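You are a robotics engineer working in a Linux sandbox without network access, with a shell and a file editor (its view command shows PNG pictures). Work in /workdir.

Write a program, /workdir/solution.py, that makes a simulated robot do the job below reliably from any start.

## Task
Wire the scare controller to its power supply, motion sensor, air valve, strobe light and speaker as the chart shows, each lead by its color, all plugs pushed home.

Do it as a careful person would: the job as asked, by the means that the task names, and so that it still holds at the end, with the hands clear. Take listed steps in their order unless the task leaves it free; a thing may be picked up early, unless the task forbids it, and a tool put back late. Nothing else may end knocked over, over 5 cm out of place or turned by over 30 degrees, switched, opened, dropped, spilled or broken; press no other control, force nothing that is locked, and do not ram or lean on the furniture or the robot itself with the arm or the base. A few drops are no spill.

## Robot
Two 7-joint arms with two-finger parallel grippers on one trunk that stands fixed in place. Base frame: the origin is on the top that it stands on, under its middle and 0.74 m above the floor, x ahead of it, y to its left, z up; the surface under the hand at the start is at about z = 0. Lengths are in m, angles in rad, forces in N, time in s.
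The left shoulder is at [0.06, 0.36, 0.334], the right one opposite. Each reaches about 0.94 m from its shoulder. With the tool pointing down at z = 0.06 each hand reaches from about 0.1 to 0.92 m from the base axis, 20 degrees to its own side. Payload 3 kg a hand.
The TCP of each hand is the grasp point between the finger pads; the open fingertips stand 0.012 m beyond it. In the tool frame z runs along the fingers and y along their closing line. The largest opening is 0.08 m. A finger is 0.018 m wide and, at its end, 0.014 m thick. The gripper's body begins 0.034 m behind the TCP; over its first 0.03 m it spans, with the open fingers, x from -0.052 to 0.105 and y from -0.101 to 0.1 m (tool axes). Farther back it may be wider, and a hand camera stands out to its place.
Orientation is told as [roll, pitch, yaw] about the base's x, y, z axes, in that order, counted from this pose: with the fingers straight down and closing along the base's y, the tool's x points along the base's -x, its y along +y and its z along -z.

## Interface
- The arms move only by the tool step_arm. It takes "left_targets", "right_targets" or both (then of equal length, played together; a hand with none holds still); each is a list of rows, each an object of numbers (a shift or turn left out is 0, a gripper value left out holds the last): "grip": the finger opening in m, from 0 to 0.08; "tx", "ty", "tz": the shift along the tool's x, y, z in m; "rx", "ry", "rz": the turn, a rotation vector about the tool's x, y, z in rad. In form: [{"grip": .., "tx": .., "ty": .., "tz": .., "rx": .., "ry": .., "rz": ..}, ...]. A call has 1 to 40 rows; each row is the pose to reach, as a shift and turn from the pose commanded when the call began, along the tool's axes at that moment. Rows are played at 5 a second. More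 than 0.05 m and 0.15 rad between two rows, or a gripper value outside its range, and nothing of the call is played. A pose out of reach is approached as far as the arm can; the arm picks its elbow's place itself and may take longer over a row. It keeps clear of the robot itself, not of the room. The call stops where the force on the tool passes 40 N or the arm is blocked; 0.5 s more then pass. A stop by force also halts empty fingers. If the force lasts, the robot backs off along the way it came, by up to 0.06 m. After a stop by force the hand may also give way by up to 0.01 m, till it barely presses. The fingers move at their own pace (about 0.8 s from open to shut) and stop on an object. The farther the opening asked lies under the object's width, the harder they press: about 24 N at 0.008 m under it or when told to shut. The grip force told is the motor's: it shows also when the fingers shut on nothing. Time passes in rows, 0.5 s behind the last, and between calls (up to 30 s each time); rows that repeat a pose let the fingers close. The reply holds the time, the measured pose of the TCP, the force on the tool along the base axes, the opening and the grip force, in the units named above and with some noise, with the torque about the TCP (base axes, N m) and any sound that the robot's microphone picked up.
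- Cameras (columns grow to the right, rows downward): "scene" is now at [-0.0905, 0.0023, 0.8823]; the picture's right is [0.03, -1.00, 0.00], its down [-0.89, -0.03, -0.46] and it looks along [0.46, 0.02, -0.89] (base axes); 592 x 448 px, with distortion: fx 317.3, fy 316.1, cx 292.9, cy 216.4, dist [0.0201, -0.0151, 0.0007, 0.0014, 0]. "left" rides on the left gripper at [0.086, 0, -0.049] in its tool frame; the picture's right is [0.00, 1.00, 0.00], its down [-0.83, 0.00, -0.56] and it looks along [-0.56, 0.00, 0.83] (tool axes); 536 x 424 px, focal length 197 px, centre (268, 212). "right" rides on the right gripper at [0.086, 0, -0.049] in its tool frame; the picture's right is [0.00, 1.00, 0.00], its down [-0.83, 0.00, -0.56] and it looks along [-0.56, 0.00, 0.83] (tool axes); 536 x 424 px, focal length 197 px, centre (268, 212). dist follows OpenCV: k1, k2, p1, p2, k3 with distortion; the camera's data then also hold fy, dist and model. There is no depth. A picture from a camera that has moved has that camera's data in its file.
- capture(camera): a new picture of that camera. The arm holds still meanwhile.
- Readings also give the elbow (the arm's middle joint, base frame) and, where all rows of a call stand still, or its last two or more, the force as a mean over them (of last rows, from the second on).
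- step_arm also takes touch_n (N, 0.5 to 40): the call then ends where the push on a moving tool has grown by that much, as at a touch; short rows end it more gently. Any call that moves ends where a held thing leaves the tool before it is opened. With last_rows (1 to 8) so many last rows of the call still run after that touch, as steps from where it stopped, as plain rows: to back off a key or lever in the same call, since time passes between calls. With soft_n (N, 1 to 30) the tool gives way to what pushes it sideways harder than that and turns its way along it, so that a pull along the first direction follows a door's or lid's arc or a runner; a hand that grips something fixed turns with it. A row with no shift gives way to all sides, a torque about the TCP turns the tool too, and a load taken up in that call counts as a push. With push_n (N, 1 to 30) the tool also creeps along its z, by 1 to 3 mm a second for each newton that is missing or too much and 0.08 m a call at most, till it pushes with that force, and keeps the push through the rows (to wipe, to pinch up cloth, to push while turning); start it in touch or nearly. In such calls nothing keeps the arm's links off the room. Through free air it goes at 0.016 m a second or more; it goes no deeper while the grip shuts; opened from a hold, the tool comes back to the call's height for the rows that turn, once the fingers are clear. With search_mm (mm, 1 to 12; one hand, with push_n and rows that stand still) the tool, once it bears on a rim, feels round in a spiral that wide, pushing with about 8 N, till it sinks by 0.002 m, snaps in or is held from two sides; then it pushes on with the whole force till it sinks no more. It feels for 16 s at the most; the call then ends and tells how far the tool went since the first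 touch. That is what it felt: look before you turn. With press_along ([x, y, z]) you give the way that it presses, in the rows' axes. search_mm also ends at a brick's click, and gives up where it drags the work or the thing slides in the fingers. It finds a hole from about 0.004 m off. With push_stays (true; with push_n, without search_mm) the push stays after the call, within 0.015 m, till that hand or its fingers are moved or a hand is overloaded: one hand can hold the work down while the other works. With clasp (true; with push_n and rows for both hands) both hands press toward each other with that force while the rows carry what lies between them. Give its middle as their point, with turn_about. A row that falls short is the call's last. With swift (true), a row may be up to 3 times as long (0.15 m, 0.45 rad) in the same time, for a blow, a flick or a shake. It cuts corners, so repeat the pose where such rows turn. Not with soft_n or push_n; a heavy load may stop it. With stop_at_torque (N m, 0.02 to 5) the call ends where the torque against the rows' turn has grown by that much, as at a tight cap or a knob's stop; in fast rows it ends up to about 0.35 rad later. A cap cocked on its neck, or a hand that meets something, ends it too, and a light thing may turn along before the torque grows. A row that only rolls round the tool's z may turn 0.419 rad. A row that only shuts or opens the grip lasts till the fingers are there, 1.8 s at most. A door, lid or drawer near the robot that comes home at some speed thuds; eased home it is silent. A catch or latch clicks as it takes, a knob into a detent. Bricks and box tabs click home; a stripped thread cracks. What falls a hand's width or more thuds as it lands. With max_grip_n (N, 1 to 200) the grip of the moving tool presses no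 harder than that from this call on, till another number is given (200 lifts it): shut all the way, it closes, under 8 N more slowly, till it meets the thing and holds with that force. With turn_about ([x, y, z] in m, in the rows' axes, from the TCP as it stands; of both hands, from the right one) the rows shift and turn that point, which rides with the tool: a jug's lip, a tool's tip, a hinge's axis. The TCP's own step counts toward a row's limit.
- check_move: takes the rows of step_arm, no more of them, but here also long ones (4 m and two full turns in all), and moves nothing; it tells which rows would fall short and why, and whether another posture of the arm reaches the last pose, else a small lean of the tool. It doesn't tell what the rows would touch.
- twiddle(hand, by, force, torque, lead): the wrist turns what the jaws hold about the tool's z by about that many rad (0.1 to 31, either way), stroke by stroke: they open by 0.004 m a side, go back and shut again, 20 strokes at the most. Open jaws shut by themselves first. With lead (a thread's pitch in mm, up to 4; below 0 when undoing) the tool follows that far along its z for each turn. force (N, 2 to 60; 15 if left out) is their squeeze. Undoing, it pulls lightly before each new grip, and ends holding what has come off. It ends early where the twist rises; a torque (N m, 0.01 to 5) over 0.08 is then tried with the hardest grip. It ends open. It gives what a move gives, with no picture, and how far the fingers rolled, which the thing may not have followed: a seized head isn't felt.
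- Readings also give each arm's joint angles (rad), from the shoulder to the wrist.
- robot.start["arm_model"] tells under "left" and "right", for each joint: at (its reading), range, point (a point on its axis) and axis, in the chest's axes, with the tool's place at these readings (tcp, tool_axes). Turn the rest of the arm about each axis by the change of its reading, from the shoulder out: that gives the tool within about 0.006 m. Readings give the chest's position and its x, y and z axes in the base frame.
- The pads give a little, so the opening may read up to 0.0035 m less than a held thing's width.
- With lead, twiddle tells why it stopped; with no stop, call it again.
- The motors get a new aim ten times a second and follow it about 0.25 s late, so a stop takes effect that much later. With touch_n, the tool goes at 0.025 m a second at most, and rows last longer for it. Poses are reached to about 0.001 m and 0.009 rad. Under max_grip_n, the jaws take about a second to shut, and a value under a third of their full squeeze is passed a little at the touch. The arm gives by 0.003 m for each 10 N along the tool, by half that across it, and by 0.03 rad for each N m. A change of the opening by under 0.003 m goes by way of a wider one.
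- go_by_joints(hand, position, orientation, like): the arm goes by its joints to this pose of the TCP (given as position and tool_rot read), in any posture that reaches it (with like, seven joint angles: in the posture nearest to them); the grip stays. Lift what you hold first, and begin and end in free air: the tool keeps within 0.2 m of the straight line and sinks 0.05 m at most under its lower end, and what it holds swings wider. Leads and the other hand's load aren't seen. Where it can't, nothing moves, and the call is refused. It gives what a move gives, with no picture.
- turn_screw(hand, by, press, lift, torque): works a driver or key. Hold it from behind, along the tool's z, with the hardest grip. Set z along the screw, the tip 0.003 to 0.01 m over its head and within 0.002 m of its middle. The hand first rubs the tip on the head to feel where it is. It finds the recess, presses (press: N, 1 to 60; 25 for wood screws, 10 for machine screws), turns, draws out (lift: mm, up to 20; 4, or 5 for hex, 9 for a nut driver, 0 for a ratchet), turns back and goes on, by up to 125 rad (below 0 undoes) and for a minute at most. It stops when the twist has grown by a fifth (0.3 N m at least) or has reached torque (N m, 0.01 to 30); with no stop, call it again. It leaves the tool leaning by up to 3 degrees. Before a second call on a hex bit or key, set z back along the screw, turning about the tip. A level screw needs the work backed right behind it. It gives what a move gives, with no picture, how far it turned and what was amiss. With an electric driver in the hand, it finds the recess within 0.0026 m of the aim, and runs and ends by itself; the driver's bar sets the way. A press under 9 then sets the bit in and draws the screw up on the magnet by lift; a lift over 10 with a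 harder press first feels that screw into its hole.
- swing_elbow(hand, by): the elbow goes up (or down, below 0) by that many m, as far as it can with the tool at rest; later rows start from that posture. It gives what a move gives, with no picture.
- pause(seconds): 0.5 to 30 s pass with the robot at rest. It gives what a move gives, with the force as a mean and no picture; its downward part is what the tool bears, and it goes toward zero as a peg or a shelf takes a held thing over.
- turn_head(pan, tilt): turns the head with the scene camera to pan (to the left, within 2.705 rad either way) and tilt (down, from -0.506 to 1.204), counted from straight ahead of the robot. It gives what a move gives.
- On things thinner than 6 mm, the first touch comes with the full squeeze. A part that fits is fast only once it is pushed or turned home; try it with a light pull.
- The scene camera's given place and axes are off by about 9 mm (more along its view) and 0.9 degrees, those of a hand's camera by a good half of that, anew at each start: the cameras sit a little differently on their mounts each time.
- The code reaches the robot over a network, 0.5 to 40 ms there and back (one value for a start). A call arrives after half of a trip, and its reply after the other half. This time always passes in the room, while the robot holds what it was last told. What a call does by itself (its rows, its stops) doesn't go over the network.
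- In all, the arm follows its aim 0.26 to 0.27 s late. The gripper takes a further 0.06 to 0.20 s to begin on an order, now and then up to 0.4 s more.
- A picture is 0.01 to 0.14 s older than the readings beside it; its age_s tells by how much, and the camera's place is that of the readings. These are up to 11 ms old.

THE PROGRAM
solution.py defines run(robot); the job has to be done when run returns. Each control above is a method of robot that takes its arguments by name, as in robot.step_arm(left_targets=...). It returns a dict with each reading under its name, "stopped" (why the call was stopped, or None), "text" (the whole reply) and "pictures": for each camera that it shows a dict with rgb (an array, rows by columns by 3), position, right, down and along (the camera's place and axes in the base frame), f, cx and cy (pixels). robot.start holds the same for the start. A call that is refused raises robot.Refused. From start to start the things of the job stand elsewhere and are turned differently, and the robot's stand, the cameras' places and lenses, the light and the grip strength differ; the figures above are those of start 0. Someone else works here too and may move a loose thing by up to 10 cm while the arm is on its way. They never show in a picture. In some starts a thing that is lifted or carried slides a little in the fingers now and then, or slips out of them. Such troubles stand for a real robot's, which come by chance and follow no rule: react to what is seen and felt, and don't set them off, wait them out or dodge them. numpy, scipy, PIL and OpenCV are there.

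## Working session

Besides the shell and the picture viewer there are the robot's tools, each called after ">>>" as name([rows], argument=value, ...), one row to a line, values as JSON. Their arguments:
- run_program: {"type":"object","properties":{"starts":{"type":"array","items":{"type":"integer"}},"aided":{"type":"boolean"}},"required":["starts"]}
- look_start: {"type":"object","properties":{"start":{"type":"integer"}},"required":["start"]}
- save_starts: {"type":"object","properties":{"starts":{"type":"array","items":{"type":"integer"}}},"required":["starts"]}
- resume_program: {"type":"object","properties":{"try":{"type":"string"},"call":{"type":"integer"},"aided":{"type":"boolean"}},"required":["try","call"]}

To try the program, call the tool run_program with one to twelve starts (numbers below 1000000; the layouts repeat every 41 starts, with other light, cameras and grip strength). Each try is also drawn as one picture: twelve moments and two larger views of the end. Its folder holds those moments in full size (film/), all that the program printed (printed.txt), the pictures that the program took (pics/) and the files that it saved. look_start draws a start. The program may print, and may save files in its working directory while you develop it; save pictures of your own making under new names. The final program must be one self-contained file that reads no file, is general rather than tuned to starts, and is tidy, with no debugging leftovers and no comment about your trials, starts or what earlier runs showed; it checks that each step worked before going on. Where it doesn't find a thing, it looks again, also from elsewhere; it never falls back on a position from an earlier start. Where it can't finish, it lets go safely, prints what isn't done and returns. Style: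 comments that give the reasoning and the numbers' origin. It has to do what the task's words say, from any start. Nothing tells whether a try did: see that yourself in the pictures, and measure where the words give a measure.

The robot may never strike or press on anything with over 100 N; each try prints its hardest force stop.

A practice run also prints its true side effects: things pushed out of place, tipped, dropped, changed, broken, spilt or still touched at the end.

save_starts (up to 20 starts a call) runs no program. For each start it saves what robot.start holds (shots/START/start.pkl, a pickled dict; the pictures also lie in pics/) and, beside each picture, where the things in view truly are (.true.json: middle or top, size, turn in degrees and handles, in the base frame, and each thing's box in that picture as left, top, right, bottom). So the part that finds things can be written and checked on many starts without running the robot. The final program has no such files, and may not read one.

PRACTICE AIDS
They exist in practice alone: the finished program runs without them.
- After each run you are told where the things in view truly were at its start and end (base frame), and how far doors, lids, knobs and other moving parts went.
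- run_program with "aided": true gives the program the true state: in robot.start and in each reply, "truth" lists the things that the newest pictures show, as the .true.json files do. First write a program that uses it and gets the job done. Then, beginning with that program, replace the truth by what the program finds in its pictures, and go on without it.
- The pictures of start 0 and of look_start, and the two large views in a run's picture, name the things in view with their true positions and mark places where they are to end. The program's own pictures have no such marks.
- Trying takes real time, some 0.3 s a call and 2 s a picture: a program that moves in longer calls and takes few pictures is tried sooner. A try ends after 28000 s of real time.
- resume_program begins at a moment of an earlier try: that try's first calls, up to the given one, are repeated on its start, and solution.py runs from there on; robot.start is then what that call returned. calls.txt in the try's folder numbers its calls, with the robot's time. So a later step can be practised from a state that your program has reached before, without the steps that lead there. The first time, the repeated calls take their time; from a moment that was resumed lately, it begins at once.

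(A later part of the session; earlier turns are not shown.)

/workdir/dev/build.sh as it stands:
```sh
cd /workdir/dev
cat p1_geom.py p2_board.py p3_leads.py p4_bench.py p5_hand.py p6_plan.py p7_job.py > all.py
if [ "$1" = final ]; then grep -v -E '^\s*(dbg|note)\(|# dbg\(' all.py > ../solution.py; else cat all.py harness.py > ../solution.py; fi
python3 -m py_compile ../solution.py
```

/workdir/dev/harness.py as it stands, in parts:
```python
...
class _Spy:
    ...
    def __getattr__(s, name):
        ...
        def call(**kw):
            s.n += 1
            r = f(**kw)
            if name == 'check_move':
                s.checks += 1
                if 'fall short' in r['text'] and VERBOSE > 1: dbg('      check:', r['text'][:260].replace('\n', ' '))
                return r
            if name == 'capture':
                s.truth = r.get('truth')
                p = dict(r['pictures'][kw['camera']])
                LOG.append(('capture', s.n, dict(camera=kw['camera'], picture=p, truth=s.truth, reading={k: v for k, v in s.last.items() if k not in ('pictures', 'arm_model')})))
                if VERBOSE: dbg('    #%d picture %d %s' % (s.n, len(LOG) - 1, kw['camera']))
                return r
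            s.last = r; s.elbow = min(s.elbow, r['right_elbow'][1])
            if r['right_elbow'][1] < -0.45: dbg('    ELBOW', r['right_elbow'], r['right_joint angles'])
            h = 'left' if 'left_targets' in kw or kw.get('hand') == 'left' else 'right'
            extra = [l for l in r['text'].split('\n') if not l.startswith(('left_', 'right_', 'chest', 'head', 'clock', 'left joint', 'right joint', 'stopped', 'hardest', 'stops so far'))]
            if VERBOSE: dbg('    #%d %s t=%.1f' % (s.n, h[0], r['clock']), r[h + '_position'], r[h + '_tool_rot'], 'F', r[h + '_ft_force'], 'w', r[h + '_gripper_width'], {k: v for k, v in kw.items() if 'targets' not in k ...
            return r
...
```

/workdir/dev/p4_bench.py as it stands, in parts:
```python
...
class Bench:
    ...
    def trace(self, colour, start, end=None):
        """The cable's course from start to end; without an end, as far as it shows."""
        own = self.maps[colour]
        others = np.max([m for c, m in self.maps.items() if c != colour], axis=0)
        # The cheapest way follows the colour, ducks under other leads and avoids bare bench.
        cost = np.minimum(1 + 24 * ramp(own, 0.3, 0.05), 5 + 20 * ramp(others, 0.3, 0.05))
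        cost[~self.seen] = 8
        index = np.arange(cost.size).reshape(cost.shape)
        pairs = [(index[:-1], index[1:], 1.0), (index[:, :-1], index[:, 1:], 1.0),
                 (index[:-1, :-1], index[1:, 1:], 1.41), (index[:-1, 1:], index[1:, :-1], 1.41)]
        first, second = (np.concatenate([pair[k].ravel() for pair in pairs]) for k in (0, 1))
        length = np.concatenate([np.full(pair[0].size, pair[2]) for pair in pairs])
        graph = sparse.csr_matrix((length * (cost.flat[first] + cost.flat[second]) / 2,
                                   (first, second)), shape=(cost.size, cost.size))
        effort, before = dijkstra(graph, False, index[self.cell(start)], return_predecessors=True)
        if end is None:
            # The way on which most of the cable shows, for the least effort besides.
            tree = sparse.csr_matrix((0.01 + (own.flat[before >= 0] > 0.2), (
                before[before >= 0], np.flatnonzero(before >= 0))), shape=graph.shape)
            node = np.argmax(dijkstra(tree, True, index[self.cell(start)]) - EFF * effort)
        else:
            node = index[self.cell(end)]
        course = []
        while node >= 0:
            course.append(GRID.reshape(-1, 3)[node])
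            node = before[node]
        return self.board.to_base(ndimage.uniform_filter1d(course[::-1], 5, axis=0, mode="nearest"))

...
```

```bash
cd /workdir/dev; sed -i '/^EFF = 0.1$/d; s/- EFF \* effort/- 0.06 * effort/' p4_bench.py; sed -i "s/'w', r\[h + '_gripper_width'\], /'w', r[h + '_gripper_width'], 'g', r[h + '_grasp_force'], /" harness.py; bash build.sh; sed -n '/def trace/,/def follow/p' p4_bench.py
```

```text
    def trace(self, colour, start, end=None):
        """The cable's course from start to end; without an end, as far as it shows."""
        own = self.maps[colour]
        others = np.max([m for c, m in self.maps.items() if c != colour], axis=0)
        # The cheapest way follows the colour, ducks under other leads and avoids bare bench.
        cost = np.minimum(1 + 24 * ramp(own, 0.3, 0.05), 5 + 20 * ramp(others, 0.3, 0.05))
        cost[~self.seen] = 8
        index = np.arange(cost.size).reshape(cost.shape)
        pairs = [(index[:-1], index[1:], 1.0), (index[:, :-1], index[:, 1:], 1.0),
                 (index[:-1, :-1], index[1:, 1:], 1.41), (index[:-1, 1:], index[1:, :-1], 1.41)]
        first, second = (np.concatenate([pair[k].ravel() for pair in pairs]) for k in (0, 1))
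        length = np.concatenate([np.full(pair[0].size, pair[2]) for pair in pairs])
        graph = sparse.csr_matrix((length * (cost.flat[first] + cost.flat[second]) / 2,
                                   (first, second)), shape=(cost.size, cost.size))
        effort, before = dijkstra(graph, False, index[self.cell(start)], return_predecessors=True)
        if end is None:
            # The way on which most of the cable shows, for the least effort besides.
            tree = sparse.csr_matrix((0.01 + (own.flat[before >= 0] > 0.2), (
                before[before >= 0], np.flatnonzero(before >= 0))), shape=graph.shape)
            node = np.argmax(dijkstra(tree, True, index[self.cell(start)]) - 0.06 * effort)
        else:
            node = index[self.cell(end)]
        course = []
        while node >= 0:
            course.append(GRID.reshape(-1, 3)[node])
            node = before[node]
        return self.board.to_base(ndimage.uniform_filter1d(course[::-1], 5, axis=0, mode="nearest"))

    def follow(self, plug):
```

>>> run_program(starts=[74,92,145,156,133,141,154,152,128,148,153,157], aided=true)

```text
start 74: the program ran to its end; ended at 1137 s after 574 calls; force stops 0; side effects: none; picture: runs/031_start74/film.png
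truly, at the start (base frame, m): yellow lead middle [0.366, 0.02, 0.003]; yellow plug middle [0.368, 0.26, 0.007], turned 179.0 degrees; yellow plug middle [0.364, -0.22, 0.007], turned 0.0 degrees; black lead middle [0.314, -0.306, 0.003]; black plug middle [0.326, -0.069, 0.007], turned -3.0 degrees; black plug middle [0.3, -0.544, 0.007], turned 177.0 degrees; green lead middle [0.321, -0.078, 0.003]; green plug middle [0.281, 0.194, 0.007], turned 8.0 degrees; green plug middle [0.359, -0.35, 0.007], turned -172.0 degrees; blue lead middle [0.398, -0.236, 0.003]; blue plug middle [0.377, 0.001, 0.007], turned -179.0 degrees; blue plug middle [0.423, -0.472, 0.007], turned 7.0 degrees; red lead middle [0.264, -0.07, 0.003]; red plug middle [0.234, 0.166, 0.007], turned 7.0 degrees; red plug middle [0.292, -0.306, 0.007], turned 7.0 degrees; wiring chart middle [0.678, -0.087, 0.133], turned -93.0 degrees
truly, at the end (base frame, m): yellow lead middle [0.368, 0.008, 0.023]; yellow plug middle [0.438, 0.115, 0.042], turned -31.0 degrees; yellow plug middle [0.438, 0.033, 0.042], turned -91.0 degrees; black lead middle [0.324, 0.113, 0.019]; black plug middle [0.436, 0.215, 0.042], turned 89.0 degrees; black plug middle [0.436, -0.011, 0.042], turned -92.0 degrees; green lead middle [0.344, -0.224, 0.014]; green plug middle [0.438, -0.055, 0.042], turned -73.0 degrees; green plug middle [0.438, -0.425, 0.042], turned 97.0 degrees; blue lead middle [0.326, -0.191, 0.018]; blue plug middle [0.436, -0.099, 0.042], turned -11.0 degrees; blue plug middle [0.436, -0.318, 0.042], turned -159.0 degrees; red lead middle [0.311, -0.189, 0.019]; red plug middle [0.436, -0.143, 0.042], turned 91.0 degrees; red plug middle [0.436, -0.225, 0.042], turned -143.0 degrees
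green 9 along l move; blue 5 along l move; blue 8 along l move; blue 8 across l in; blue 5 across r in; yellow 1 askew r move; yellow 1 across r in; yellow 2 along l move; yellow 2 across l in; green 4 across r in; green 9 across l in; black 0 across l in; !! black lead: it snagged on something; no top view; black 3 cable l move; black 0 cable l move; black 0 across l in; black 3 across l in; red 7 across l in; red 6 across r in; swing 0.06; !! All ten plugs sit where the chart shows 
calls 574 checks 18 real s 1609 clock 1136.7 elbow -0.4201

start 92: the program ran to its end; ended at 1162 s after 600 calls; force stops 0; side effects: none; picture: runs/031_start92/film.png
truly, at the start (base frame, m): yellow lead middle [0.355, 0.191, 0.003]; yellow plug middle [0.346, 0.431, 0.007], turned -178.0 degrees; yellow plug middle [0.364, -0.049, 0.007], turned 2.0 degrees; black lead middle [0.251, 0.08, 0.003]; black plug middle [0.299, 0.309, 0.007], turned -21.0 degrees; black plug middle [0.221, -0.151, 0.007], turned -173.0 degrees; green lead middle [0.305, 0.148, 0.003]; green plug middle [0.265, 0.42, 0.007], turned 8.0 degrees; green plug middle [0.342, -0.125, 0.007], turned -172.0 degrees; blue lead middle [0.393, -0.039, 0.003]; blue plug middle [0.401, 0.199, 0.007], turned 178.0 degrees; blue plug middle [0.384, -0.276, 0.007], turned -2.0 degrees; red lead middle [0.269, -0.018, 0.004]; red plug middle [0.232, 0.217, 0.007], turned 6.0 degrees; red plug middle [0.299, -0.253, 0.007], turned -172.0 degrees; wiring chart middle [0.676, 0.039, 0.133], turned -91.0 degrees
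truly, at the end (base frame, m): yellow lead middle [0.344, 0.166, 0.019]; yellow plug middle [0.438, 0.265, 0.042], turned 0.0 degrees; yellow plug middle [0.438, 0.183, 0.042], turned 97.0 degrees; black lead middle [0.347, 0.207, 0.024]; black plug middle [0.436, 0.365, 0.042], turned 27.0 degrees; black plug middle [0.436, 0.139, 0.042], turned -84.0 degrees; green lead middle [0.332, -0.088, 0.016]; green plug middle [0.438, 0.095, 0.042], turned 33.0 degrees; green plug middle [0.438, -0.275, 0.042], turned 88.0 degrees; blue lead middle [0.337, -0.024, 0.017]; blue plug middle [0.436, 0.051, 0.042], turned 31.0 degrees; blue plug middle [0.436, -0.168, 0.042], turned -102.0 degrees; red lead middle [0.337, 0.015, 0.02]; red plug middle [0.436, 0.007, 0.042], turned 94.0 degrees; red plug middle [0.436, -0.075, 0.042], turned -101.0 degrees
green 9 across l move; blue 8 along l move; blue 5 along r move; blue 5 across r in; blue 8 across l in; yellow 1 cable r move; yellow 1 across r in; yellow 2 askew r move; yellow 2 across r in; green 9 across l in; green 4 askew r move; green 4 across r in; !! green lead: another lead hangs over the ; green 4 cable l move; green 4 across r in; missed [ 1. -1. -1.]; black 0 across r in; black 3 across l in; red 7 across l in; red 6 across r in; !! All ten plugs sit where the chart shows 
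calls 600 checks 18 real s 1631 clock 1161.5 elbow -0.3916

start 145: the program ran to its end; ended at 1052 s after 546 calls; force stops 0; side effects: none; picture: runs/031_start145/film.png
truly, at the start (base frame, m): yellow lead middle [0.398, 0.022, 0.004]; yellow plug middle [0.422, 0.261, 0.007], turned -5.0 degrees; yellow plug middle [0.352, -0.212, 0.007], turned -63.0 degrees; black lead middle [0.328, -0.211, 0.003]; black plug middle [0.368, 0.023, 0.007], turned -8.0 degrees; black plug middle [0.284, -0.445, 0.007], turned 169.0 degrees; green lead middle [0.245, 0.116, 0.003]; green plug middle [0.229, 0.39, 0.007], turned 3.0 degrees; green plug middle [0.262, -0.158, 0.007], turned -176.0 degrees; blue lead middle [0.382, -0.087, 0.003]; blue plug middle [0.381, 0.15, 0.007], turned 178.0 degrees; blue plug middle [0.385, -0.322, 0.007], turned -8.0 degrees; red lead middle [0.255, -0.037, 0.004]; red plug middle [0.168, 0.177, 0.007], turned 38.0 degrees; red plug middle [0.285, -0.271, 0.007], turned -175.0 degrees; wiring chart middle [0.669, 0.036, 0.133], turned -92.0 degrees
truly, at the end (base frame, m): yellow lead middle [0.32, 0.139, 0.02]; yellow plug middle [0.438, 0.215, 0.042], turned -75.0 degrees; yellow plug middle [0.438, 0.133, 0.042], turned -102.0 degrees; black lead middle [0.322, 0.195, 0.02]; black plug middle [0.436, 0.315, 0.042], turned -61.0 degrees; black plug middle [0.436, 0.089, 0.042], turned 121.0 degrees; green lead middle [0.328, -0.141, 0.021]; green plug middle [0.438, 0.045, 0.042], turned -71.0 degrees; green plug middle [0.438, -0.325, 0.042], turned 178.0 degrees; blue lead middle [0.321, -0.106, 0.018]; blue plug middle [0.436, 0.001, 0.042], turned -67.0 degrees; blue plug middle [0.436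, -0.219, 0.042], turned 133.0 degrees; red lead middle [0.312, -0.087, 0.019]; red plug middle [0.436, -0.043, 0.042], turned 7.0 degrees; red plug middle [0.436, -0.125, 0.042], turned 129.0 degrees
blue 5 along r move; yellow 1 along r move; yellow 1 across r in; yellow 2 across l in; black 0 along l move; black 0 across r in; black 3 across l in; blue 8 askew l move; blue 8 across l in; blue 5 across r in; red 7 across l in; red 6 across r in; no top view; green 4 cable r move; green 9 cable r move; green 9 across l in; green 4 across r in; !! All ten plugs sit where the chart shows 
calls 546 checks 16 real s 1511 clock 1052.1 elbow -0.3634

start 156: the program ran to its end; ended at 1805 s after 936 calls; force stops 1, the hardest at 40 N; side effects: none; picture: runs/031_start156/film.png
truly, at the start (base frame, m): yellow lead middle [0.366, 0.02, 0.003]; yellow plug middle [0.368, 0.26, 0.007], turned 179.0 degrees; yellow plug middle [0.364, -0.22, 0.007], turned 0.0 degrees; black lead middle [0.314, -0.306, 0.003]; black plug middle [0.326, -0.069, 0.007], turned -3.0 degrees; black plug middle [0.3, -0.544, 0.007], turned 177.0 degrees; green lead middle [0.321, -0.078, 0.003]; green plug middle [0.281, 0.194, 0.007], turned 8.0 degrees; green plug middle [0.359, -0.35, 0.007], turned -172.0 degrees; blue lead middle [0.398, -0.236, 0.003]; blue plug middle [0.377, 0.001, 0.007], turned -179.0 degrees; blue plug middle [0.423, -0.472, 0.007], turned 7.0 degrees; red lead middle [0.264, -0.07, 0.003]; red plug middle [0.234, 0.166, 0.007], turned 7.0 degrees; red plug middle [0.292, -0.306, 0.007], turned 7.0 degrees; wiring chart middle [0.678, -0.087, 0.133], turned -93.0 degrees
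truly, at the end (base frame, m): yellow lead middle [0.361, 0.012, 0.021]; yellow plug middle [0.438, 0.115, 0.042], turned 51.0 degrees; yellow plug middle [0.438, 0.033, 0.042], turned -90.0 degrees; black lead middle [0.369, 0.059, 0.034]; black plug middle [0.436, 0.215, 0.042], turned 91.0 degrees; black plug middle [0.436, -0.011, 0.042], turned 90.0 degrees; green lead middle [0.352, -0.219, 0.013]; green plug middle [0.438, -0.055, 0.042], turned -62.0 degrees; green plug middle [0.438, -0.425, 0.042], turned 100.0 degrees; blue lead middle [0.362, -0.149, 0.026]; blue plug middle [0.436, -0.099, 0.041], turned 25.0 degrees; blue plug middle [0.436, -0.318, 0.042], turned -172.0 degrees; red lead middle [0.331, -0.141, 0.02]; red plug middle [0.436, -0.143, 0.042], turned 80.0 degrees; red plug middle [0.436, -0.225, 0.042], turned 92.0 degrees
pose is out of reach; black 3 across l in; !! black lead: a pose is out of reach; black 3 along l move; black 3 across l in; black 0 askew l move; !! black lead: it snagged on something; black 0 across r in; !! black lead: it snagged on something; black 0 along l move; !! black lead: the fingers shut to 0.0080 m; black 0 across r in; !! black lead: it snagged on something; hooked [ 0.32 -0.11  0.17] [ 1.   0.8 -0. ]; hooked [ 0.34 -0.09  0.19] [ 0.7  1.7 -0. ]; hooked [ 0.35 -0.07  0.21] [ 0.6  0.  -0. ]; hooked [ 0.36 -0.07  0.22] [-0.1  1.2 -0. ]; doubt [3]; absent 3; black 0 cable l move; !! black lead: the fingers shut to 0.0000 m; red 7 across l in; red 6 across r in; black 3 along r move; !! black lead: the fingers shut to 0.0040 m; black 0 cable l move; cannot rise; go_by_joints refused; !! Looking again: a pose is out of reach; black 3 across l in; black 0 across r in; !! black lead: the plug is not where it was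; black 0 askew l move; !! black lead: the fingers shut to 0.0041 m; black 0 along l move; black 0 across r in; swing 0.06; !! All ten plugs sit where the chart shows 
calls 936 checks 30 real s 2200 clock 1805.1 elbow -0.4197

start 133: the program ran to its end; ended at 1024 s after 541 calls; force stops 0; side effects: none; picture: runs/031_start133/film.png
truly, at the start (base frame, m): yellow lead middle [0.355, 0.191, 0.003]; yellow plug middle [0.346, 0.431, 0.007], turned -178.0 degrees; yellow plug middle [0.364, -0.049, 0.007], turned 2.0 degrees; black lead middle [0.251, 0.08, 0.003]; black plug middle [0.299, 0.309, 0.007], turned -21.0 degrees; black plug middle [0.221, -0.151, 0.007], turned -173.0 degrees; green lead middle [0.305, 0.148, 0.003]; green plug middle [0.265, 0.42, 0.007], turned 8.0 degrees; green plug middle [0.342, -0.125, 0.007], turned -172.0 degrees; blue lead middle [0.393, -0.039, 0.003]; blue plug middle [0.401, 0.199, 0.007], turned 178.0 degrees; blue plug middle [0.384, -0.276, 0.007], turned -2.0 degrees; red lead middle [0.269, -0.018, 0.004]; red plug middle [0.232, 0.217, 0.007], turned 6.0 degrees; red plug middle [0.299, -0.253, 0.007], turned -172.0 degrees; short spider leg middle [0.443, 0.507, 0.055], turned 0.0 degrees
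truly, at the end (base frame, m): yellow lead middle [0.335, 0.175, 0.018]; yellow plug middle [0.438, 0.265, 0.042], turned 67.0 degrees; yellow plug middle [0.438, 0.183, 0.042], turned 116.0 degrees; black lead middle [0.321, 0.252, 0.019]; black plug middle [0.436, 0.365, 0.042], turned -36.0 degrees; black plug middle [0.436, 0.139, 0.042], turned -141.0 degrees; green lead middle [0.33, -0.085, 0.016]; green plug middle [0.438, 0.095, 0.042], turned -83.0 degrees; green plug middle [0.438, -0.275, 0.042], turned -130.0 degrees; blue lead middle [0.348, -0.013, 0.02]; blue plug middle [0.436, 0.051, 0.042], turned -68.0 degrees; blue plug middle [0.436, -0.168, 0.042], turned -90.0 degrees; red lead middle [0.311, -0.039, 0.021]; red plug middle [0.436, 0.007, 0.042], turned 147.0 degrees; red plug middle [0.436, -0.075, 0.042], turned -120.0 degrees
green 9 across l move; blue 8 along l move; blue 5 along r move; blue 5 across r in; blue 8 across l in; yellow 1 cable r move; high hold; !! yellow lead: the fingers shut to 0.0002 ; yellow 1 across r in; yellow 2 along r move; yellow 2 across l in; green 9 across l in; green 4 across r in; red 7 across l in; red 6 along r move; red 6 across r in; black 0 across r in; black 3 across l in; !! All ten plugs sit where the chart shows 
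calls 541 checks 16 real s 1453 clock 1023.9 elbow -0.3651

start 141: the program ran to its end; ended at 1058 s after 565 calls; force stops 0; side effects: none; picture: runs/031_start141/film.png
truly, at the start (base frame, m): yellow lead middle [0.334, -0.078, 0.003]; yellow plug middle [0.301, 0.16, 0.007], turned -173.0 degrees; yellow plug middle [0.365, -0.315, 0.007], turned 8.0 degrees; black lead middle [0.158, -0.139, 0.003]; black plug middle [0.118, 0.096, 0.007], turned 10.0 degrees; black plug middle [0.196, -0.373, 0.007], turned -171.0 degrees; green lead middle [0.277, 0.016, 0.003]; green plug middle [0.267, 0.29, 0.007], turned 2.0 degrees; green plug middle [0.285, -0.259, 0.007], turned -178.0 degrees; blue lead middle [0.406, -0.251, 0.003]; blue plug middle [0.398, -0.013, 0.007], turned -178.0 degrees; blue plug middle [0.414, -0.489, 0.007], turned 2.0 degrees; red lead middle [0.281, -0.182, 0.003]; red plug middle [0.24, 0.052, 0.007], turned 10.0 degrees; red plug middle [0.321, -0.416, 0.007], turned 10.0 degrees; wiring chart middle [0.68, -0.059, 0.133], turned -89.0 degrees
truly, at the end (base frame, m): yellow lead middle [0.342, 0.018, 0.019]; yellow plug middle [0.438, 0.115, 0.042], turned 71.0 degrees; yellow plug middle [0.438, 0.033, 0.042], turned -90.0 degrees; black lead middle [0.321, 0.101, 0.02]; black plug middle [0.436, 0.215, 0.042], turned -111.0 degrees; black plug middle [0.436, -0.011, 0.042], turned -93.0 degrees; green lead middle [0.331, -0.239, 0.016]; green plug middle [0.438, -0.055, 0.042], turned -90.0 degrees; green plug middle [0.438, -0.425, 0.042], turned 92.0 degrees; blue lead middle [0.337, -0.175, 0.018]; blue plug middle [0.436, -0.099, 0.042], turned -16.0 degrees; blue plug middle [0.436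, -0.318, 0.042], turned -46.0 degrees; red lead middle [0.311, -0.192, 0.02]; red plug middle [0.436, -0.143, 0.042], turned -94.0 degrees; red plug middle [0.436, -0.225, 0.042], turned -86.0 degrees
yellow 2 along l move; blue 5 along l move; blue 8 cable l move; blue 8 across l in; blue 5 across r in; yellow 1 cable r move; yellow 1 across r in; yellow 2 across l in; green 9 across l in; green 4 along l move; green 4 across r in; red 7 across l in; red 6 across r in; black 0 along r move; cannot rise; black 0 across r in; black 3 across l in; swing 0.06; !! All ten plugs sit where the chart shows 
calls 565 checks 16 real s 1418 clock 1057.6 elbow -0.4215

start 154: the program ran to its end; ended at 1297 s after 683 calls; force stops 0; side effects: none; picture: runs/031_start154/film.png
truly, at the start (base frame, m): yellow lead middle [0.418, 0.097, 0.003]; yellow plug middle [0.412, 0.337, 0.007], turned 1.0 degrees; yellow plug middle [0.423, -0.143, 0.007], turned 2.0 degrees; black lead middle [0.206, -0.168, 0.003]; black plug middle [0.187, 0.069, 0.007], turned 5.0 degrees; green lead middle [0.281, -0.001, 0.003]; green plug middle [0.274, 0.273, 0.007], turned 1.0 degrees; green plug middle [0.286, -0.276, 0.007], turned -179.0 degrees; blue lead middle [0.39, -0.16, 0.004]; blue plug middle [0.379, 0.073, 0.007], turned -166.0 degrees; blue plug middle [0.411, -0.392, 0.007], turned -160.0 degrees; red lead middle [0.366, -0.006, 0.003]; red plug middle [0.316, 0.225, 0.007], turned 12.0 degrees; red plug middle [0.42, -0.235, 0.007], turned 5.0 degrees; wiring chart middle [0.67, -0.075, 0.133], turned -92.0 degrees; short spider leg middle [0.443, 0.407, 0.055], turned 0.0 degrees
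truly, at the end (base frame, m): yellow lead middle [0.312, 0.115, 0.019]; yellow plug middle [0.438, 0.165, 0.042], turned 82.0 degrees; yellow plug middle [0.438, 0.083, 0.042], turned -92.0 degrees; black lead middle [0.32, 0.151, 0.022]; black plug middle [0.436, 0.265, 0.042], turned -127.0 degrees; black plug middle [0.436, 0.039, 0.042], turned -103.0 degrees; green lead middle [0.328, -0.19, 0.022]; green plug middle [0.438, -0.005, 0.042], turned -83.0 degrees; green plug middle [0.438, -0.375, 0.042], turned 96.0 degrees; blue lead middle [0.321, -0.164, 0.022]; blue plug middle [0.436, -0.049, 0.042], turned -90.0 degrees; blue plug middle [0.436, -0.268, 0.042], turned -90.0 degrees; red lead middle [0.311, -0.131, 0.017]; red plug middle [0.436, -0.093, 0.042], turned -94.0 degrees; red plug middle [0.435, -0.175, 0.041], turned -178.0 degrees
blue 5 along r move; yellow 2 along l move; yellow 1 cable r move; yellow 1 across r in; yellow 2 across l in; red 7 along l move; red 7 across l in; red 6 cable r move; high hold; stepping over; !! red lead: it snagged on something; red 6 cable r move; high hold; stepping over; !! red lead: it snagged on something; red 6 across r in; blue 8 cable r move; blue 5 along r move; blue 8 cable l move; high hold; !! blue lead: the fingers shut to 0.0000 m; blue 5 across r in; blue 8 cable l move; stepping over; !! blue lead: it snagged on something; blue 8 across l in; green 9 across l in; green 4 cable l move; green 4 across r in; black 0 across r in; black 3 across l in; !! All ten plugs sit where the chart shows 
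calls 683 checks 21 real s 1693 clock 1296.5 elbow -0.3665

start 152: the program ran to its end; ended at 1160 s after 595 calls; force stops 1, the hardest at 40 N; side effects: none; picture: runs/031_start152/film.png
truly, at the start (base frame, m): yellow lead middle [0.41, 0.023, 0.003]; yellow plug middle [0.406, 0.263, 0.007], turned 179.0 degrees; yellow plug middle [0.391, -0.215, 0.007], turned -40.0 degrees; black lead middle [0.341, -0.054, 0.008]; black plug middle [0.315, 0.183, 0.007], turned 3.0 degrees; black plug middle [0.356, -0.291, 0.007], turned -178.0 degrees; green lead middle [0.345, 0.031, 0.003]; green plug middle [0.349, 0.305, 0.007], turned 1.0 degrees; green plug middle [0.327, -0.243, 0.007], turned 177.0 degrees; blue lead middle [0.401, -0.118, 0.003]; blue plug middle [0.383, 0.119, 0.007], turned -177.0 degrees; blue plug middle [0.42, -0.355, 0.007], turned -176.0 degrees; red lead middle [0.298, -0.179, 0.003]; red plug middle [0.293, 0.059, 0.007], turned 1.0 degrees; red plug middle [0.301, -0.417, 0.007], turned 1.0 degrees; wiring chart middle [0.679, -0.071, 0.133], turned -91.0 degrees
truly, at the end (base frame, m): yellow lead middle [0.346, 0.06, 0.017]; yellow plug middle [0.438, 0.165, 0.042], turned -72.0 degrees; yellow plug middle [0.438, 0.083, 0.042], turned -94.0 degrees; black lead middle [0.344, 0.115, 0.018]; black plug middle [0.436, 0.265, 0.042], turned -90.0 degrees; black plug middle [0.436, 0.039, 0.042], turned -90.0 degrees; green lead middle [0.364, -0.17, 0.024]; green plug middle [0.438, -0.005, 0.042], turned -71.0 degrees; green plug middle [0.438, -0.375, 0.042], turned -92.0 degrees; blue lead middle [0.351, -0.109, 0.023]; blue plug middle [0.436, -0.049, 0.042], turned 87.0 degrees; blue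 plug middle [0.436, -0.268, 0.041], turned -178.0 degrees; red lead middle [0.311, -0.139, 0.02]; red plug middle [0.436, -0.093, 0.042], turned 83.0 degrees; red plug middle [0.436, -0.175, 0.042], turned 63.0 degrees
blue 5 along r move; yellow 1 along r move; yellow 1 across r in; yellow 2 along l move; yellow 2 across l in; black 3 along l move; blue 8 along l move; !! blue lead: stopped in row 9 (left hand):; blue 8 across l in; blue 5 cable l move; blue 5 across r in; green 9 cable l move; green 4 across r in; green 9 across l in; black 0 across r in; black 3 across l in; red 6 cable l move; red 7 across l in; red 6 across l in; !! All ten plugs sit where the chart shows 
calls 595 checks 18 real s 1620 clock 1159.9 elbow -0.4034

start 128: the program ran to its end; ended at 1223 s after 641 calls; force stops 1, the hardest at 40 N; side effects: none; picture: runs/031_start128/film.png
truly, at the start (base frame, m): yellow lead middle [0.431, 0.147, 0.003]; yellow plug middle [0.431, 0.387, 0.007], turned 0.0 degrees; yellow plug middle [0.431, -0.093, 0.007], turned 179.0 degrees; black lead middle [0.196, -0.094, 0.003]; black plug middle [0.154, 0.14, 0.007], turned 10.0 degrees; black plug middle [0.236, -0.328, 0.007], turned -170.0 degrees; green lead middle [0.304, 0.052, 0.003]; green plug middle [0.33, 0.326, 0.007], turned -6.0 degrees; green plug middle [0.275, -0.221, 0.007], turned 174.0 degrees; blue lead middle [0.378, -0.15, 0.003]; blue plug middle [0.396, 0.087, 0.007], turned 175.0 degrees; blue plug middle [0.353, -0.386, 0.007], turned -9.0 degrees; red lead middle [0.415, -0.001, 0.003]; red plug middle [0.409, 0.237, 0.007], turned 0.0 degrees; red plug middle [0.419, -0.238, 0.007], turned 0.0 degrees; short spider leg middle [0.443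, 0.457, 0.055], turned 0.0 degrees
truly, at the end (base frame, m): yellow lead middle [0.314, 0.178, 0.017]; yellow plug middle [0.438, 0.215, 0.042], turned -84.0 degrees; yellow plug middle [0.438, 0.133, 0.042], turned 103.0 degrees; black lead middle [0.321, 0.201, 0.021]; black plug middle [0.436, 0.315, 0.042], turned -74.0 degrees; black plug middle [0.436, 0.089, 0.042], turned -96.0 degrees; green lead middle [0.33, -0.14, 0.017]; green plug middle [0.438, 0.045, 0.042], turned 85.0 degrees; green plug middle [0.438, -0.325, 0.042], turned -92.0 degrees; blue lead middle [0.324, -0.094, 0.017]; blue plug middle [0.436, 0.001, 0.042], turned -106.0 degrees; blue plug middle [0.436, -0.218, 0.042], turned -102.0 degrees; red lead middle [0.311, -0.085, 0.02]; red plug middle [0.436, -0.043, 0.042], turned 88.0 degrees; red plug middle [0.436, -0.125, 0.042], turned -98.0 degrees
red 6 along r move; yellow 2 along l move; yellow 1 along r move; red 7 along l move; red 7 across l in; red 6 across r in; blue 5 along r move; blue 5 across r in; blue 8 along l move; blue 8 across l in; yellow 1 across r in; yellow 2 cable r move; stepping over; !! yellow lead: it snagged on something; yellow 2 cable r move; stepping over; !! yellow lead: it snagged on something; yellow 2 cable r move; yellow 2 across l in; green 9 across l in; green 4 cable l move; green 4 across r in; black 0 across r in; black 3 across l in; !! All ten plugs sit where the chart shows 
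calls 641 checks 20 real s 1704 clock 1222.5 elbow -0.3805

start 148: the program ran to its end; ended at 938 s after 495 calls; force stops 0; side effects: none; picture: runs/031_start148/film.png
truly, at the start (base frame, m): yellow lead middle [0.321, 0.123, 0.003]; yellow plug middle [0.309, 0.362, 0.007], turned -178.0 degrees; yellow plug middle [0.326, -0.117, 0.007], turned -4.0 degrees; black lead middle [0.242, -0.114, 0.003]; black plug middle [0.222, 0.123, 0.007], turned 5.0 degrees; black plug middle [0.26, -0.351, 0.007], turned -176.0 degrees; green lead middle [0.307, 0.005, 0.004]; green plug middle [0.237, 0.271, 0.007], turned 19.0 degrees; green plug middle [0.365, -0.264, 0.007], turned -168.0 degrees; blue lead middle [0.41, -0.05, 0.003]; blue plug middle [0.412, 0.188, 0.007], turned 179.0 degrees; blue plug middle [0.407, -0.288, 0.007], turned 0.0 degrees; red lead middle [0.284, -0.007, 0.003]; red plug middle [0.294, 0.23, 0.007], turned 4.0 degrees; red plug middle [0.275, -0.244, 0.007], turned -2.0 degrees; short spider leg middle [0.443, 0.457, 0.055], turned 0.0 degrees
truly, at the end (base frame, m): yellow lead middle [0.338, 0.122, 0.019]; yellow plug middle [0.438, 0.215, 0.042], turned -31.0 degrees; yellow plug middle [0.438, 0.133, 0.042], turned 165.0 degrees; black lead middle [0.321, 0.199, 0.019]; black plug middle [0.436, 0.315, 0.042], turned 3.0 degrees; black plug middle [0.436, 0.089, 0.042], turned -100.0 degrees; green lead middle [0.33, -0.139, 0.017]; green plug middle [0.438, 0.045, 0.042], turned 29.0 degrees; green plug middle [0.438, -0.325, 0.042], turned -156.0 degrees; blue lead middle [0.344, -0.065, 0.019]; blue plug middle [0.436, 0.001, 0.042], turned -60.0 degrees; blue plug middle [0.436, -0.218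, 0.042], turned -139.0 degrees; red lead middle [0.311, -0.08, 0.02]; red plug middle [0.436, -0.043, 0.042], turned -83.0 degrees; red plug middle [0.436, -0.125, 0.042], turned -139.0 degrees
blue 8 along l move; blue 5 along r move; blue 8 across l in; blue 5 across r in; yellow 1 across r in; yellow 2 across l in; green 9 along l move; green 9 across l in; green 4 across r in; red 7 across l in; red 6 across r in; black 0 across r in; black 3 cable r move; black 3 across l in; !! All ten plugs sit where the chart shows 
calls 495 checks 14 real s 1400 clock 938.1 elbow -0.3644

start 153: the program ran to its end; ended at 1021 s after 540 calls; force stops 0; side effects: none; picture: runs/031_start153/film.png
truly, at the start (base frame, m): yellow lead middle [0.415, 0.038, 0.003]; yellow plug middle [0.414, 0.278, 0.007], turned 180.0 degrees; yellow plug middle [0.414, -0.202, 0.007], turned 0.0 degrees; black lead middle [0.218, -0.176, 0.003]; black plug middle [0.211, 0.062, 0.007], turned 2.0 degrees; black plug middle [0.224, -0.413, 0.007], turned -179.0 degrees; green lead middle [0.304, -0.003, 0.004]; green plug middle [0.327, 0.268, 0.007], turned -178.0 degrees; green plug middle [0.275, -0.275, 0.007], turned -1.0 degrees; blue lead middle [0.379, -0.132, 0.003]; blue plug middle [0.403, 0.104, 0.007], turned 174.0 degrees; blue plug middle [0.354, -0.369, 0.007], turned -6.0 degrees; red lead middle [0.28, 0.028, 0.003]; red plug middle [0.233, 0.258, 0.007], turned 3.0 degrees; red plug middle [0.333, -0.2, 0.007], turned 0.0 degrees; wiring chart middle [0.668, -0.018, 0.133], turned -91.0 degrees
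truly, at the end (base frame, m): yellow lead middle [0.313, 0.162, 0.018]; yellow plug middle [0.438, 0.215, 0.042], turned -90.0 degrees; yellow plug middle [0.438, 0.133, 0.042], turned -136.0 degrees; black lead middle [0.321, 0.202, 0.021]; black plug middle [0.436, 0.315, 0.042], turned 97.0 degrees; black plug middle [0.436, 0.089, 0.042], turned -101.0 degrees; green lead middle [0.329, -0.139, 0.019]; green plug middle [0.438, 0.045, 0.042], turned 3.0 degrees; green plug middle [0.438, -0.325, 0.042], turned -105.0 degrees; blue lead middle [0.321, -0.111, 0.016]; blue plug middle [0.436, 0.001, 0.042], turned 81.0 degrees; blue plug middle [0.436, -0.218, 0.042], turned -165.0 degrees; red lead middle [0.333, -0.033, 0.023]; red plug middle [0.436, -0.043, 0.042], turned -85.0 degrees; red plug middle [0.436, -0.125, 0.042], turned -109.0 degrees
blue 5 along r move; yellow 1 along r move; yellow 1 across r in; yellow 2 cable r move; yellow 2 across r in; blue 5 across r in; blue 8 along l move; blue 8 across l in; green 9 across l in; green 4 cable r move; green 4 across r in; red 7 cable l move; red 7 across l in; red 6 across r in; black 0 across r in; black 3 across l in; !! All ten plugs sit where the chart shows 
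calls 540 checks 16 real s 1444 clock 1020.8 elbow -0.3678

start 157: the program ran to its end; ended at 1351 s after 706 calls; force stops 0; side effects: none; picture: runs/031_start157/film.png
truly, at the start (base frame, m): yellow lead middle [0.355, 0.043, 0.003]; yellow plug middle [0.365, 0.282, 0.007], turned 177.0 degrees; yellow plug middle [0.343, -0.197, 0.007], turned -2.0 degrees; black lead middle [0.168, -0.024, 0.003]; black plug middle [0.148, 0.212, 0.007], turned 5.0 degrees; black plug middle [0.186, -0.262, 0.007], turned -176.0 degrees; green lead middle [0.242, -0.034, 0.003]; green plug middle [0.242, 0.241, 0.007], turned 0.0 degrees; green plug middle [0.239, -0.309, 0.007], turned 180.0 degrees; blue lead middle [0.386, -0.113, 0.003]; blue plug middle [0.419, 0.122, 0.007], turned 170.0 degrees; blue plug middle [0.354, -0.349, 0.007], turned -7.0 degrees; red lead middle [0.407, -0.189, 0.003]; red plug middle [0.385, 0.04, 0.007], turned -154.0 degrees; red plug middle [0.38, -0.423, 0.007], turned 177.0 degrees; wiring chart middle [0.666, -0.056, 0.133], turned -91.0 degrees
truly, at the end (base frame, m): yellow lead middle [0.312, 0.165, 0.019]; yellow plug middle [0.438, 0.215, 0.042], turned -66.0 degrees; yellow plug middle [0.438, 0.133, 0.042], turned 180.0 degrees; black lead middle [0.322, 0.194, 0.023]; black plug middle [0.436, 0.315, 0.042], turned -50.0 degrees; black plug middle [0.436, 0.089, 0.042], turned 133.0 degrees; green lead middle [0.329, -0.142, 0.016]; green plug middle [0.438, 0.045, 0.042], turned -50.0 degrees; green plug middle [0.438, -0.325, 0.042], turned -150.0 degrees; blue lead middle [0.351, -0.133, 0.017]; blue plug middle [0.436, 0.001, 0.042], turned -17.0 degrees; blue plug middle [0.436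, -0.218, 0.042], turned -96.0 degrees; red lead middle [0.348, -0.139, 0.022]; red plug middle [0.436, -0.043, 0.042], turned 90.0 degrees; red plug middle [0.436, -0.125, 0.042], turned 157.0 degrees
red 7 across l in; red 6 along l move; red 6 across r in; yellow 2 along l move; !! yellow lead: it snagged on something; yellow 2 cable r move; blue 8 along l move; blue 5 along r move; blue 5 across r in; blue 8 across l in; yellow 1 across r in; yellow 2 across l in; green 9 along l move; green 9 across l in; green 4 cable l move; green 4 across r in; black 0 across r in; !! black lead: the arm can't make that move; black 3 along l move; black 3 across l in; no top view; black 0 cable r move; black 0 cable r move; no top view; black 0 cable r move; black 0 cable r move; black 0 across r in; !! All ten plugs sit where the chart shows 
calls 706 checks 23 real s 1743 clock 1351.3 elbow -0.3648
```

```bash
cd /workdir/runs; for r in 152 128 156; do echo == $r; grep -B4 -A3 "passed its limit at" 031_start$r/log.txt | cut -c1-260; done; echo; grep -B7 -A3 "cannot rise" 031_start141/log.txt | cut -c1-330
```

```text
== 152
    #235 picture 54 left
    #236 l t=455.1 [0.2799, 0.0175, 0.0455] [0.004, 0.005, -1.658] F [0.2, -0.1, 0.4] w 0.0119 g 0.1    
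    #237 picture 55 left
    #238 l t=455.9 [0.2771, 0.0198, 0.0294] [-0.005, -0.003, -1.658] F [-1.0, -0.7, -0.2] w 0.0119 g 0.1    
    #239 l t=458.1 [0.2778, 0.0205, 0.0124] [0.0, -0.002, -1.651] F [-0.4, 0.5, -0.1] w 0.0119 g 0.3 {'touch_n': 3.0} stopped in row 8 (left hand): the force on the tool passed its limit at 40 N (the readings are from after the   
    #240 l t=459.0 [0.2778, 0.0205, 0.0124] [0.0, -0.002, -1.651] F [0.1, 0.4, 0.6] w 0.0027 g 33.0    
    #241 l t=465.6 [0.2322, -0.106, 0.0292] [-0.004, 0.0, -1.857] F [-0.1, -0.2, 0.3] w 0.0027 g 33.0 {'touch_n': 4.0}   
    #242 l t=466.4 [0.2337, -0.1077, 0.0255] [0.005, 0.004, -1.855] F [-0.5, 0.3, -0.5] w 0.0027 g 33.0    
== 128
    #359 picture 79 right
    #360 r t=694.4 [0.2959, -0.0791, 0.0438] [-0.002, -0.004, 1.557] F [-0.6, -0.4, 0.7] w 0.0108 g 0.1    
    #361 picture 80 right
    #362 r t=695.3 [0.2959, -0.0791, 0.0293] [-0.002, -0.004, 1.557] F [0.8, -0.7, 0.2] w 0.0108 g 0.0    
    #363 r t=698.1 [0.2952, -0.0783, 0.0124] [0.0, 0.005, 1.557] F [-0.3, 0.4, 0.9] w 0.0108 g 0.0 {'touch_n': 3.0} stopped in row 11 (right hand): the force on the tool passed its limit at 40 N (the readings are from after th  
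    #364 r t=699.0 [0.2951, -0.0783, 0.0124] [0.0, 0.005, 1.557] F [0.3, -0.6, 0.5] w 0.0023 g 44.4    
    #365 r t=703.1 [0.2654, -0.0247, 0.0307] [-0.005, 0.003, 1.679] F [2.9, 0.1, 0.1] w 0.002 g 44.6 {'touch_n': 4.0} stopped in row 5 (right hand): the force on the tool changed by as much as was asked; the commanded pose now l  
== stepping over
== 156
    #83 l t=149.3 [0.3627, -0.2966, 0.0445] [0.002, 0.002, -0.421] F [-0.3, 0.3, 0.3] w 0.0241 g 0.2    
    #84 picture 23 left
    #85 l t=150.1 [0.3635, -0.2944, 0.0284] [-0.005, -0.007, -0.421] F [0.0, -0.5, 0.2] w 0.0241 g 0.0    
    #86 l t=152.6 [0.3622, -0.2941, 0.0125] [0.002, 0.002, -0.43] F [0.3, -0.6, 1.9] w 0.0241 g 0.2 {'touch_n': 3.0}   
    #87 l t=153.4 [0.3618, -0.2939, 0.0125] [0.0, 0.002, -0.43] F [-0.1, -0.7, 0.0] w 0.0193 g 0.1  stopped in row 1 (left hand): the force on the tool passed its limit at 40 N (the readings are from after the   
    #88 l t=154.4 [0.3618, -0.2939, 0.0125] [0.0, 0.002, -0.43] F [0.7, -0.5, 1.0] w 0.0027 g 38.3    
    #89 l t=160.3 [0.2471, -0.2864, 0.0294] [-0.002, -0.005, -0.653] F [-0.9, 0.3, -0.2] w 0.0027 g 38.4 {'touch_n': 4.0}   
    #90 l t=161.0 [0.2472, -0.2854, 0.0262] [0.003, 0.007, -0.642] F [-0.4, -0.2, -0.1] w 0.0027 g 38.1    

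    #403 r t=761.8 [0.1226, 0.0961, 0.0229] [0.0, -0.091, -2.969] F [-0.2, -0.3, 1.5] w 0.0286 g 40.6    
    #404 r t=766.5 [0.1118, 0.1454, 0.0761] [0.0, -0.091, -2.975] F [-0.5, -0.4, 0.6] w 0.0286 g 40.8 {'touch_n': 4.0}   
    #405 r t=767.7 [0.1117, 0.146, 0.0365] [0.003, -0.084, -2.967] F [-0.3, 0.6, 0.3] w 0.0286 g 41.1    
    #406 r t=770.0 [0.1131, 0.1445, 0.0231] [0.002, -0.089, -2.971] F [0.8, 0.8, 0.3] w 0.0286 g 41.1 {'touch_n': 4.0} stopped in row 8 (right hand): the force on the tool changed by as much as was asked; the commanded pose now l  
    #407 r t=771.4 [0.1131, 0.1446, 0.0232] [0.002, -0.093, -2.976] F [0.0, 0.3, 0.6] w 0.0397 g 0.1    
    #408 r t=778.6 [0.1126, 0.1448, 0.1872] [0.0, -0.093, -2.976] F [0.1, 0.3, -0.2] w 0.0397 g 0.1 {'touch_n': 4.0}  right hand out of reach, approached as far as the arm can: row 6 (row 6: the arm would meet the other arm; short by 0.033 m and 0.0 rad) 
    #409 r t=779.4 [0.1126, 0.1447, 0.187] [0.002, -0.093, -2.976] F [0.8, -0.5, 0.3] w 0.0397 g 0.0 {'touch_n': 4.0}  right hand out of reach, approached as far as the arm can: row 1 (row 1: the arm would meet the other arm; short by 0.02 m and 0.0 rad) 
== cannot rise
    #410 r t=781.1 [0.1792, 0.1298, 0.2197] [0.0, 0.054, 2.595] F [0.4, -0.1, -0.8] w 0.0397 g 0.2    
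    #411 r t=782.7 [0.2341, 0.1173, 0.2452] [0.002, 0.174, 2.011] F [-0.4, 0.2, 0.2] w 0.0397 g 0.1    
    #412 r t=784.2 [0.2879, 0.1053, 0.2736] [0.002, 0.3, 1.419] F [-0.4, 0.1, -0.1] w 0.0397 g 0.1    
```

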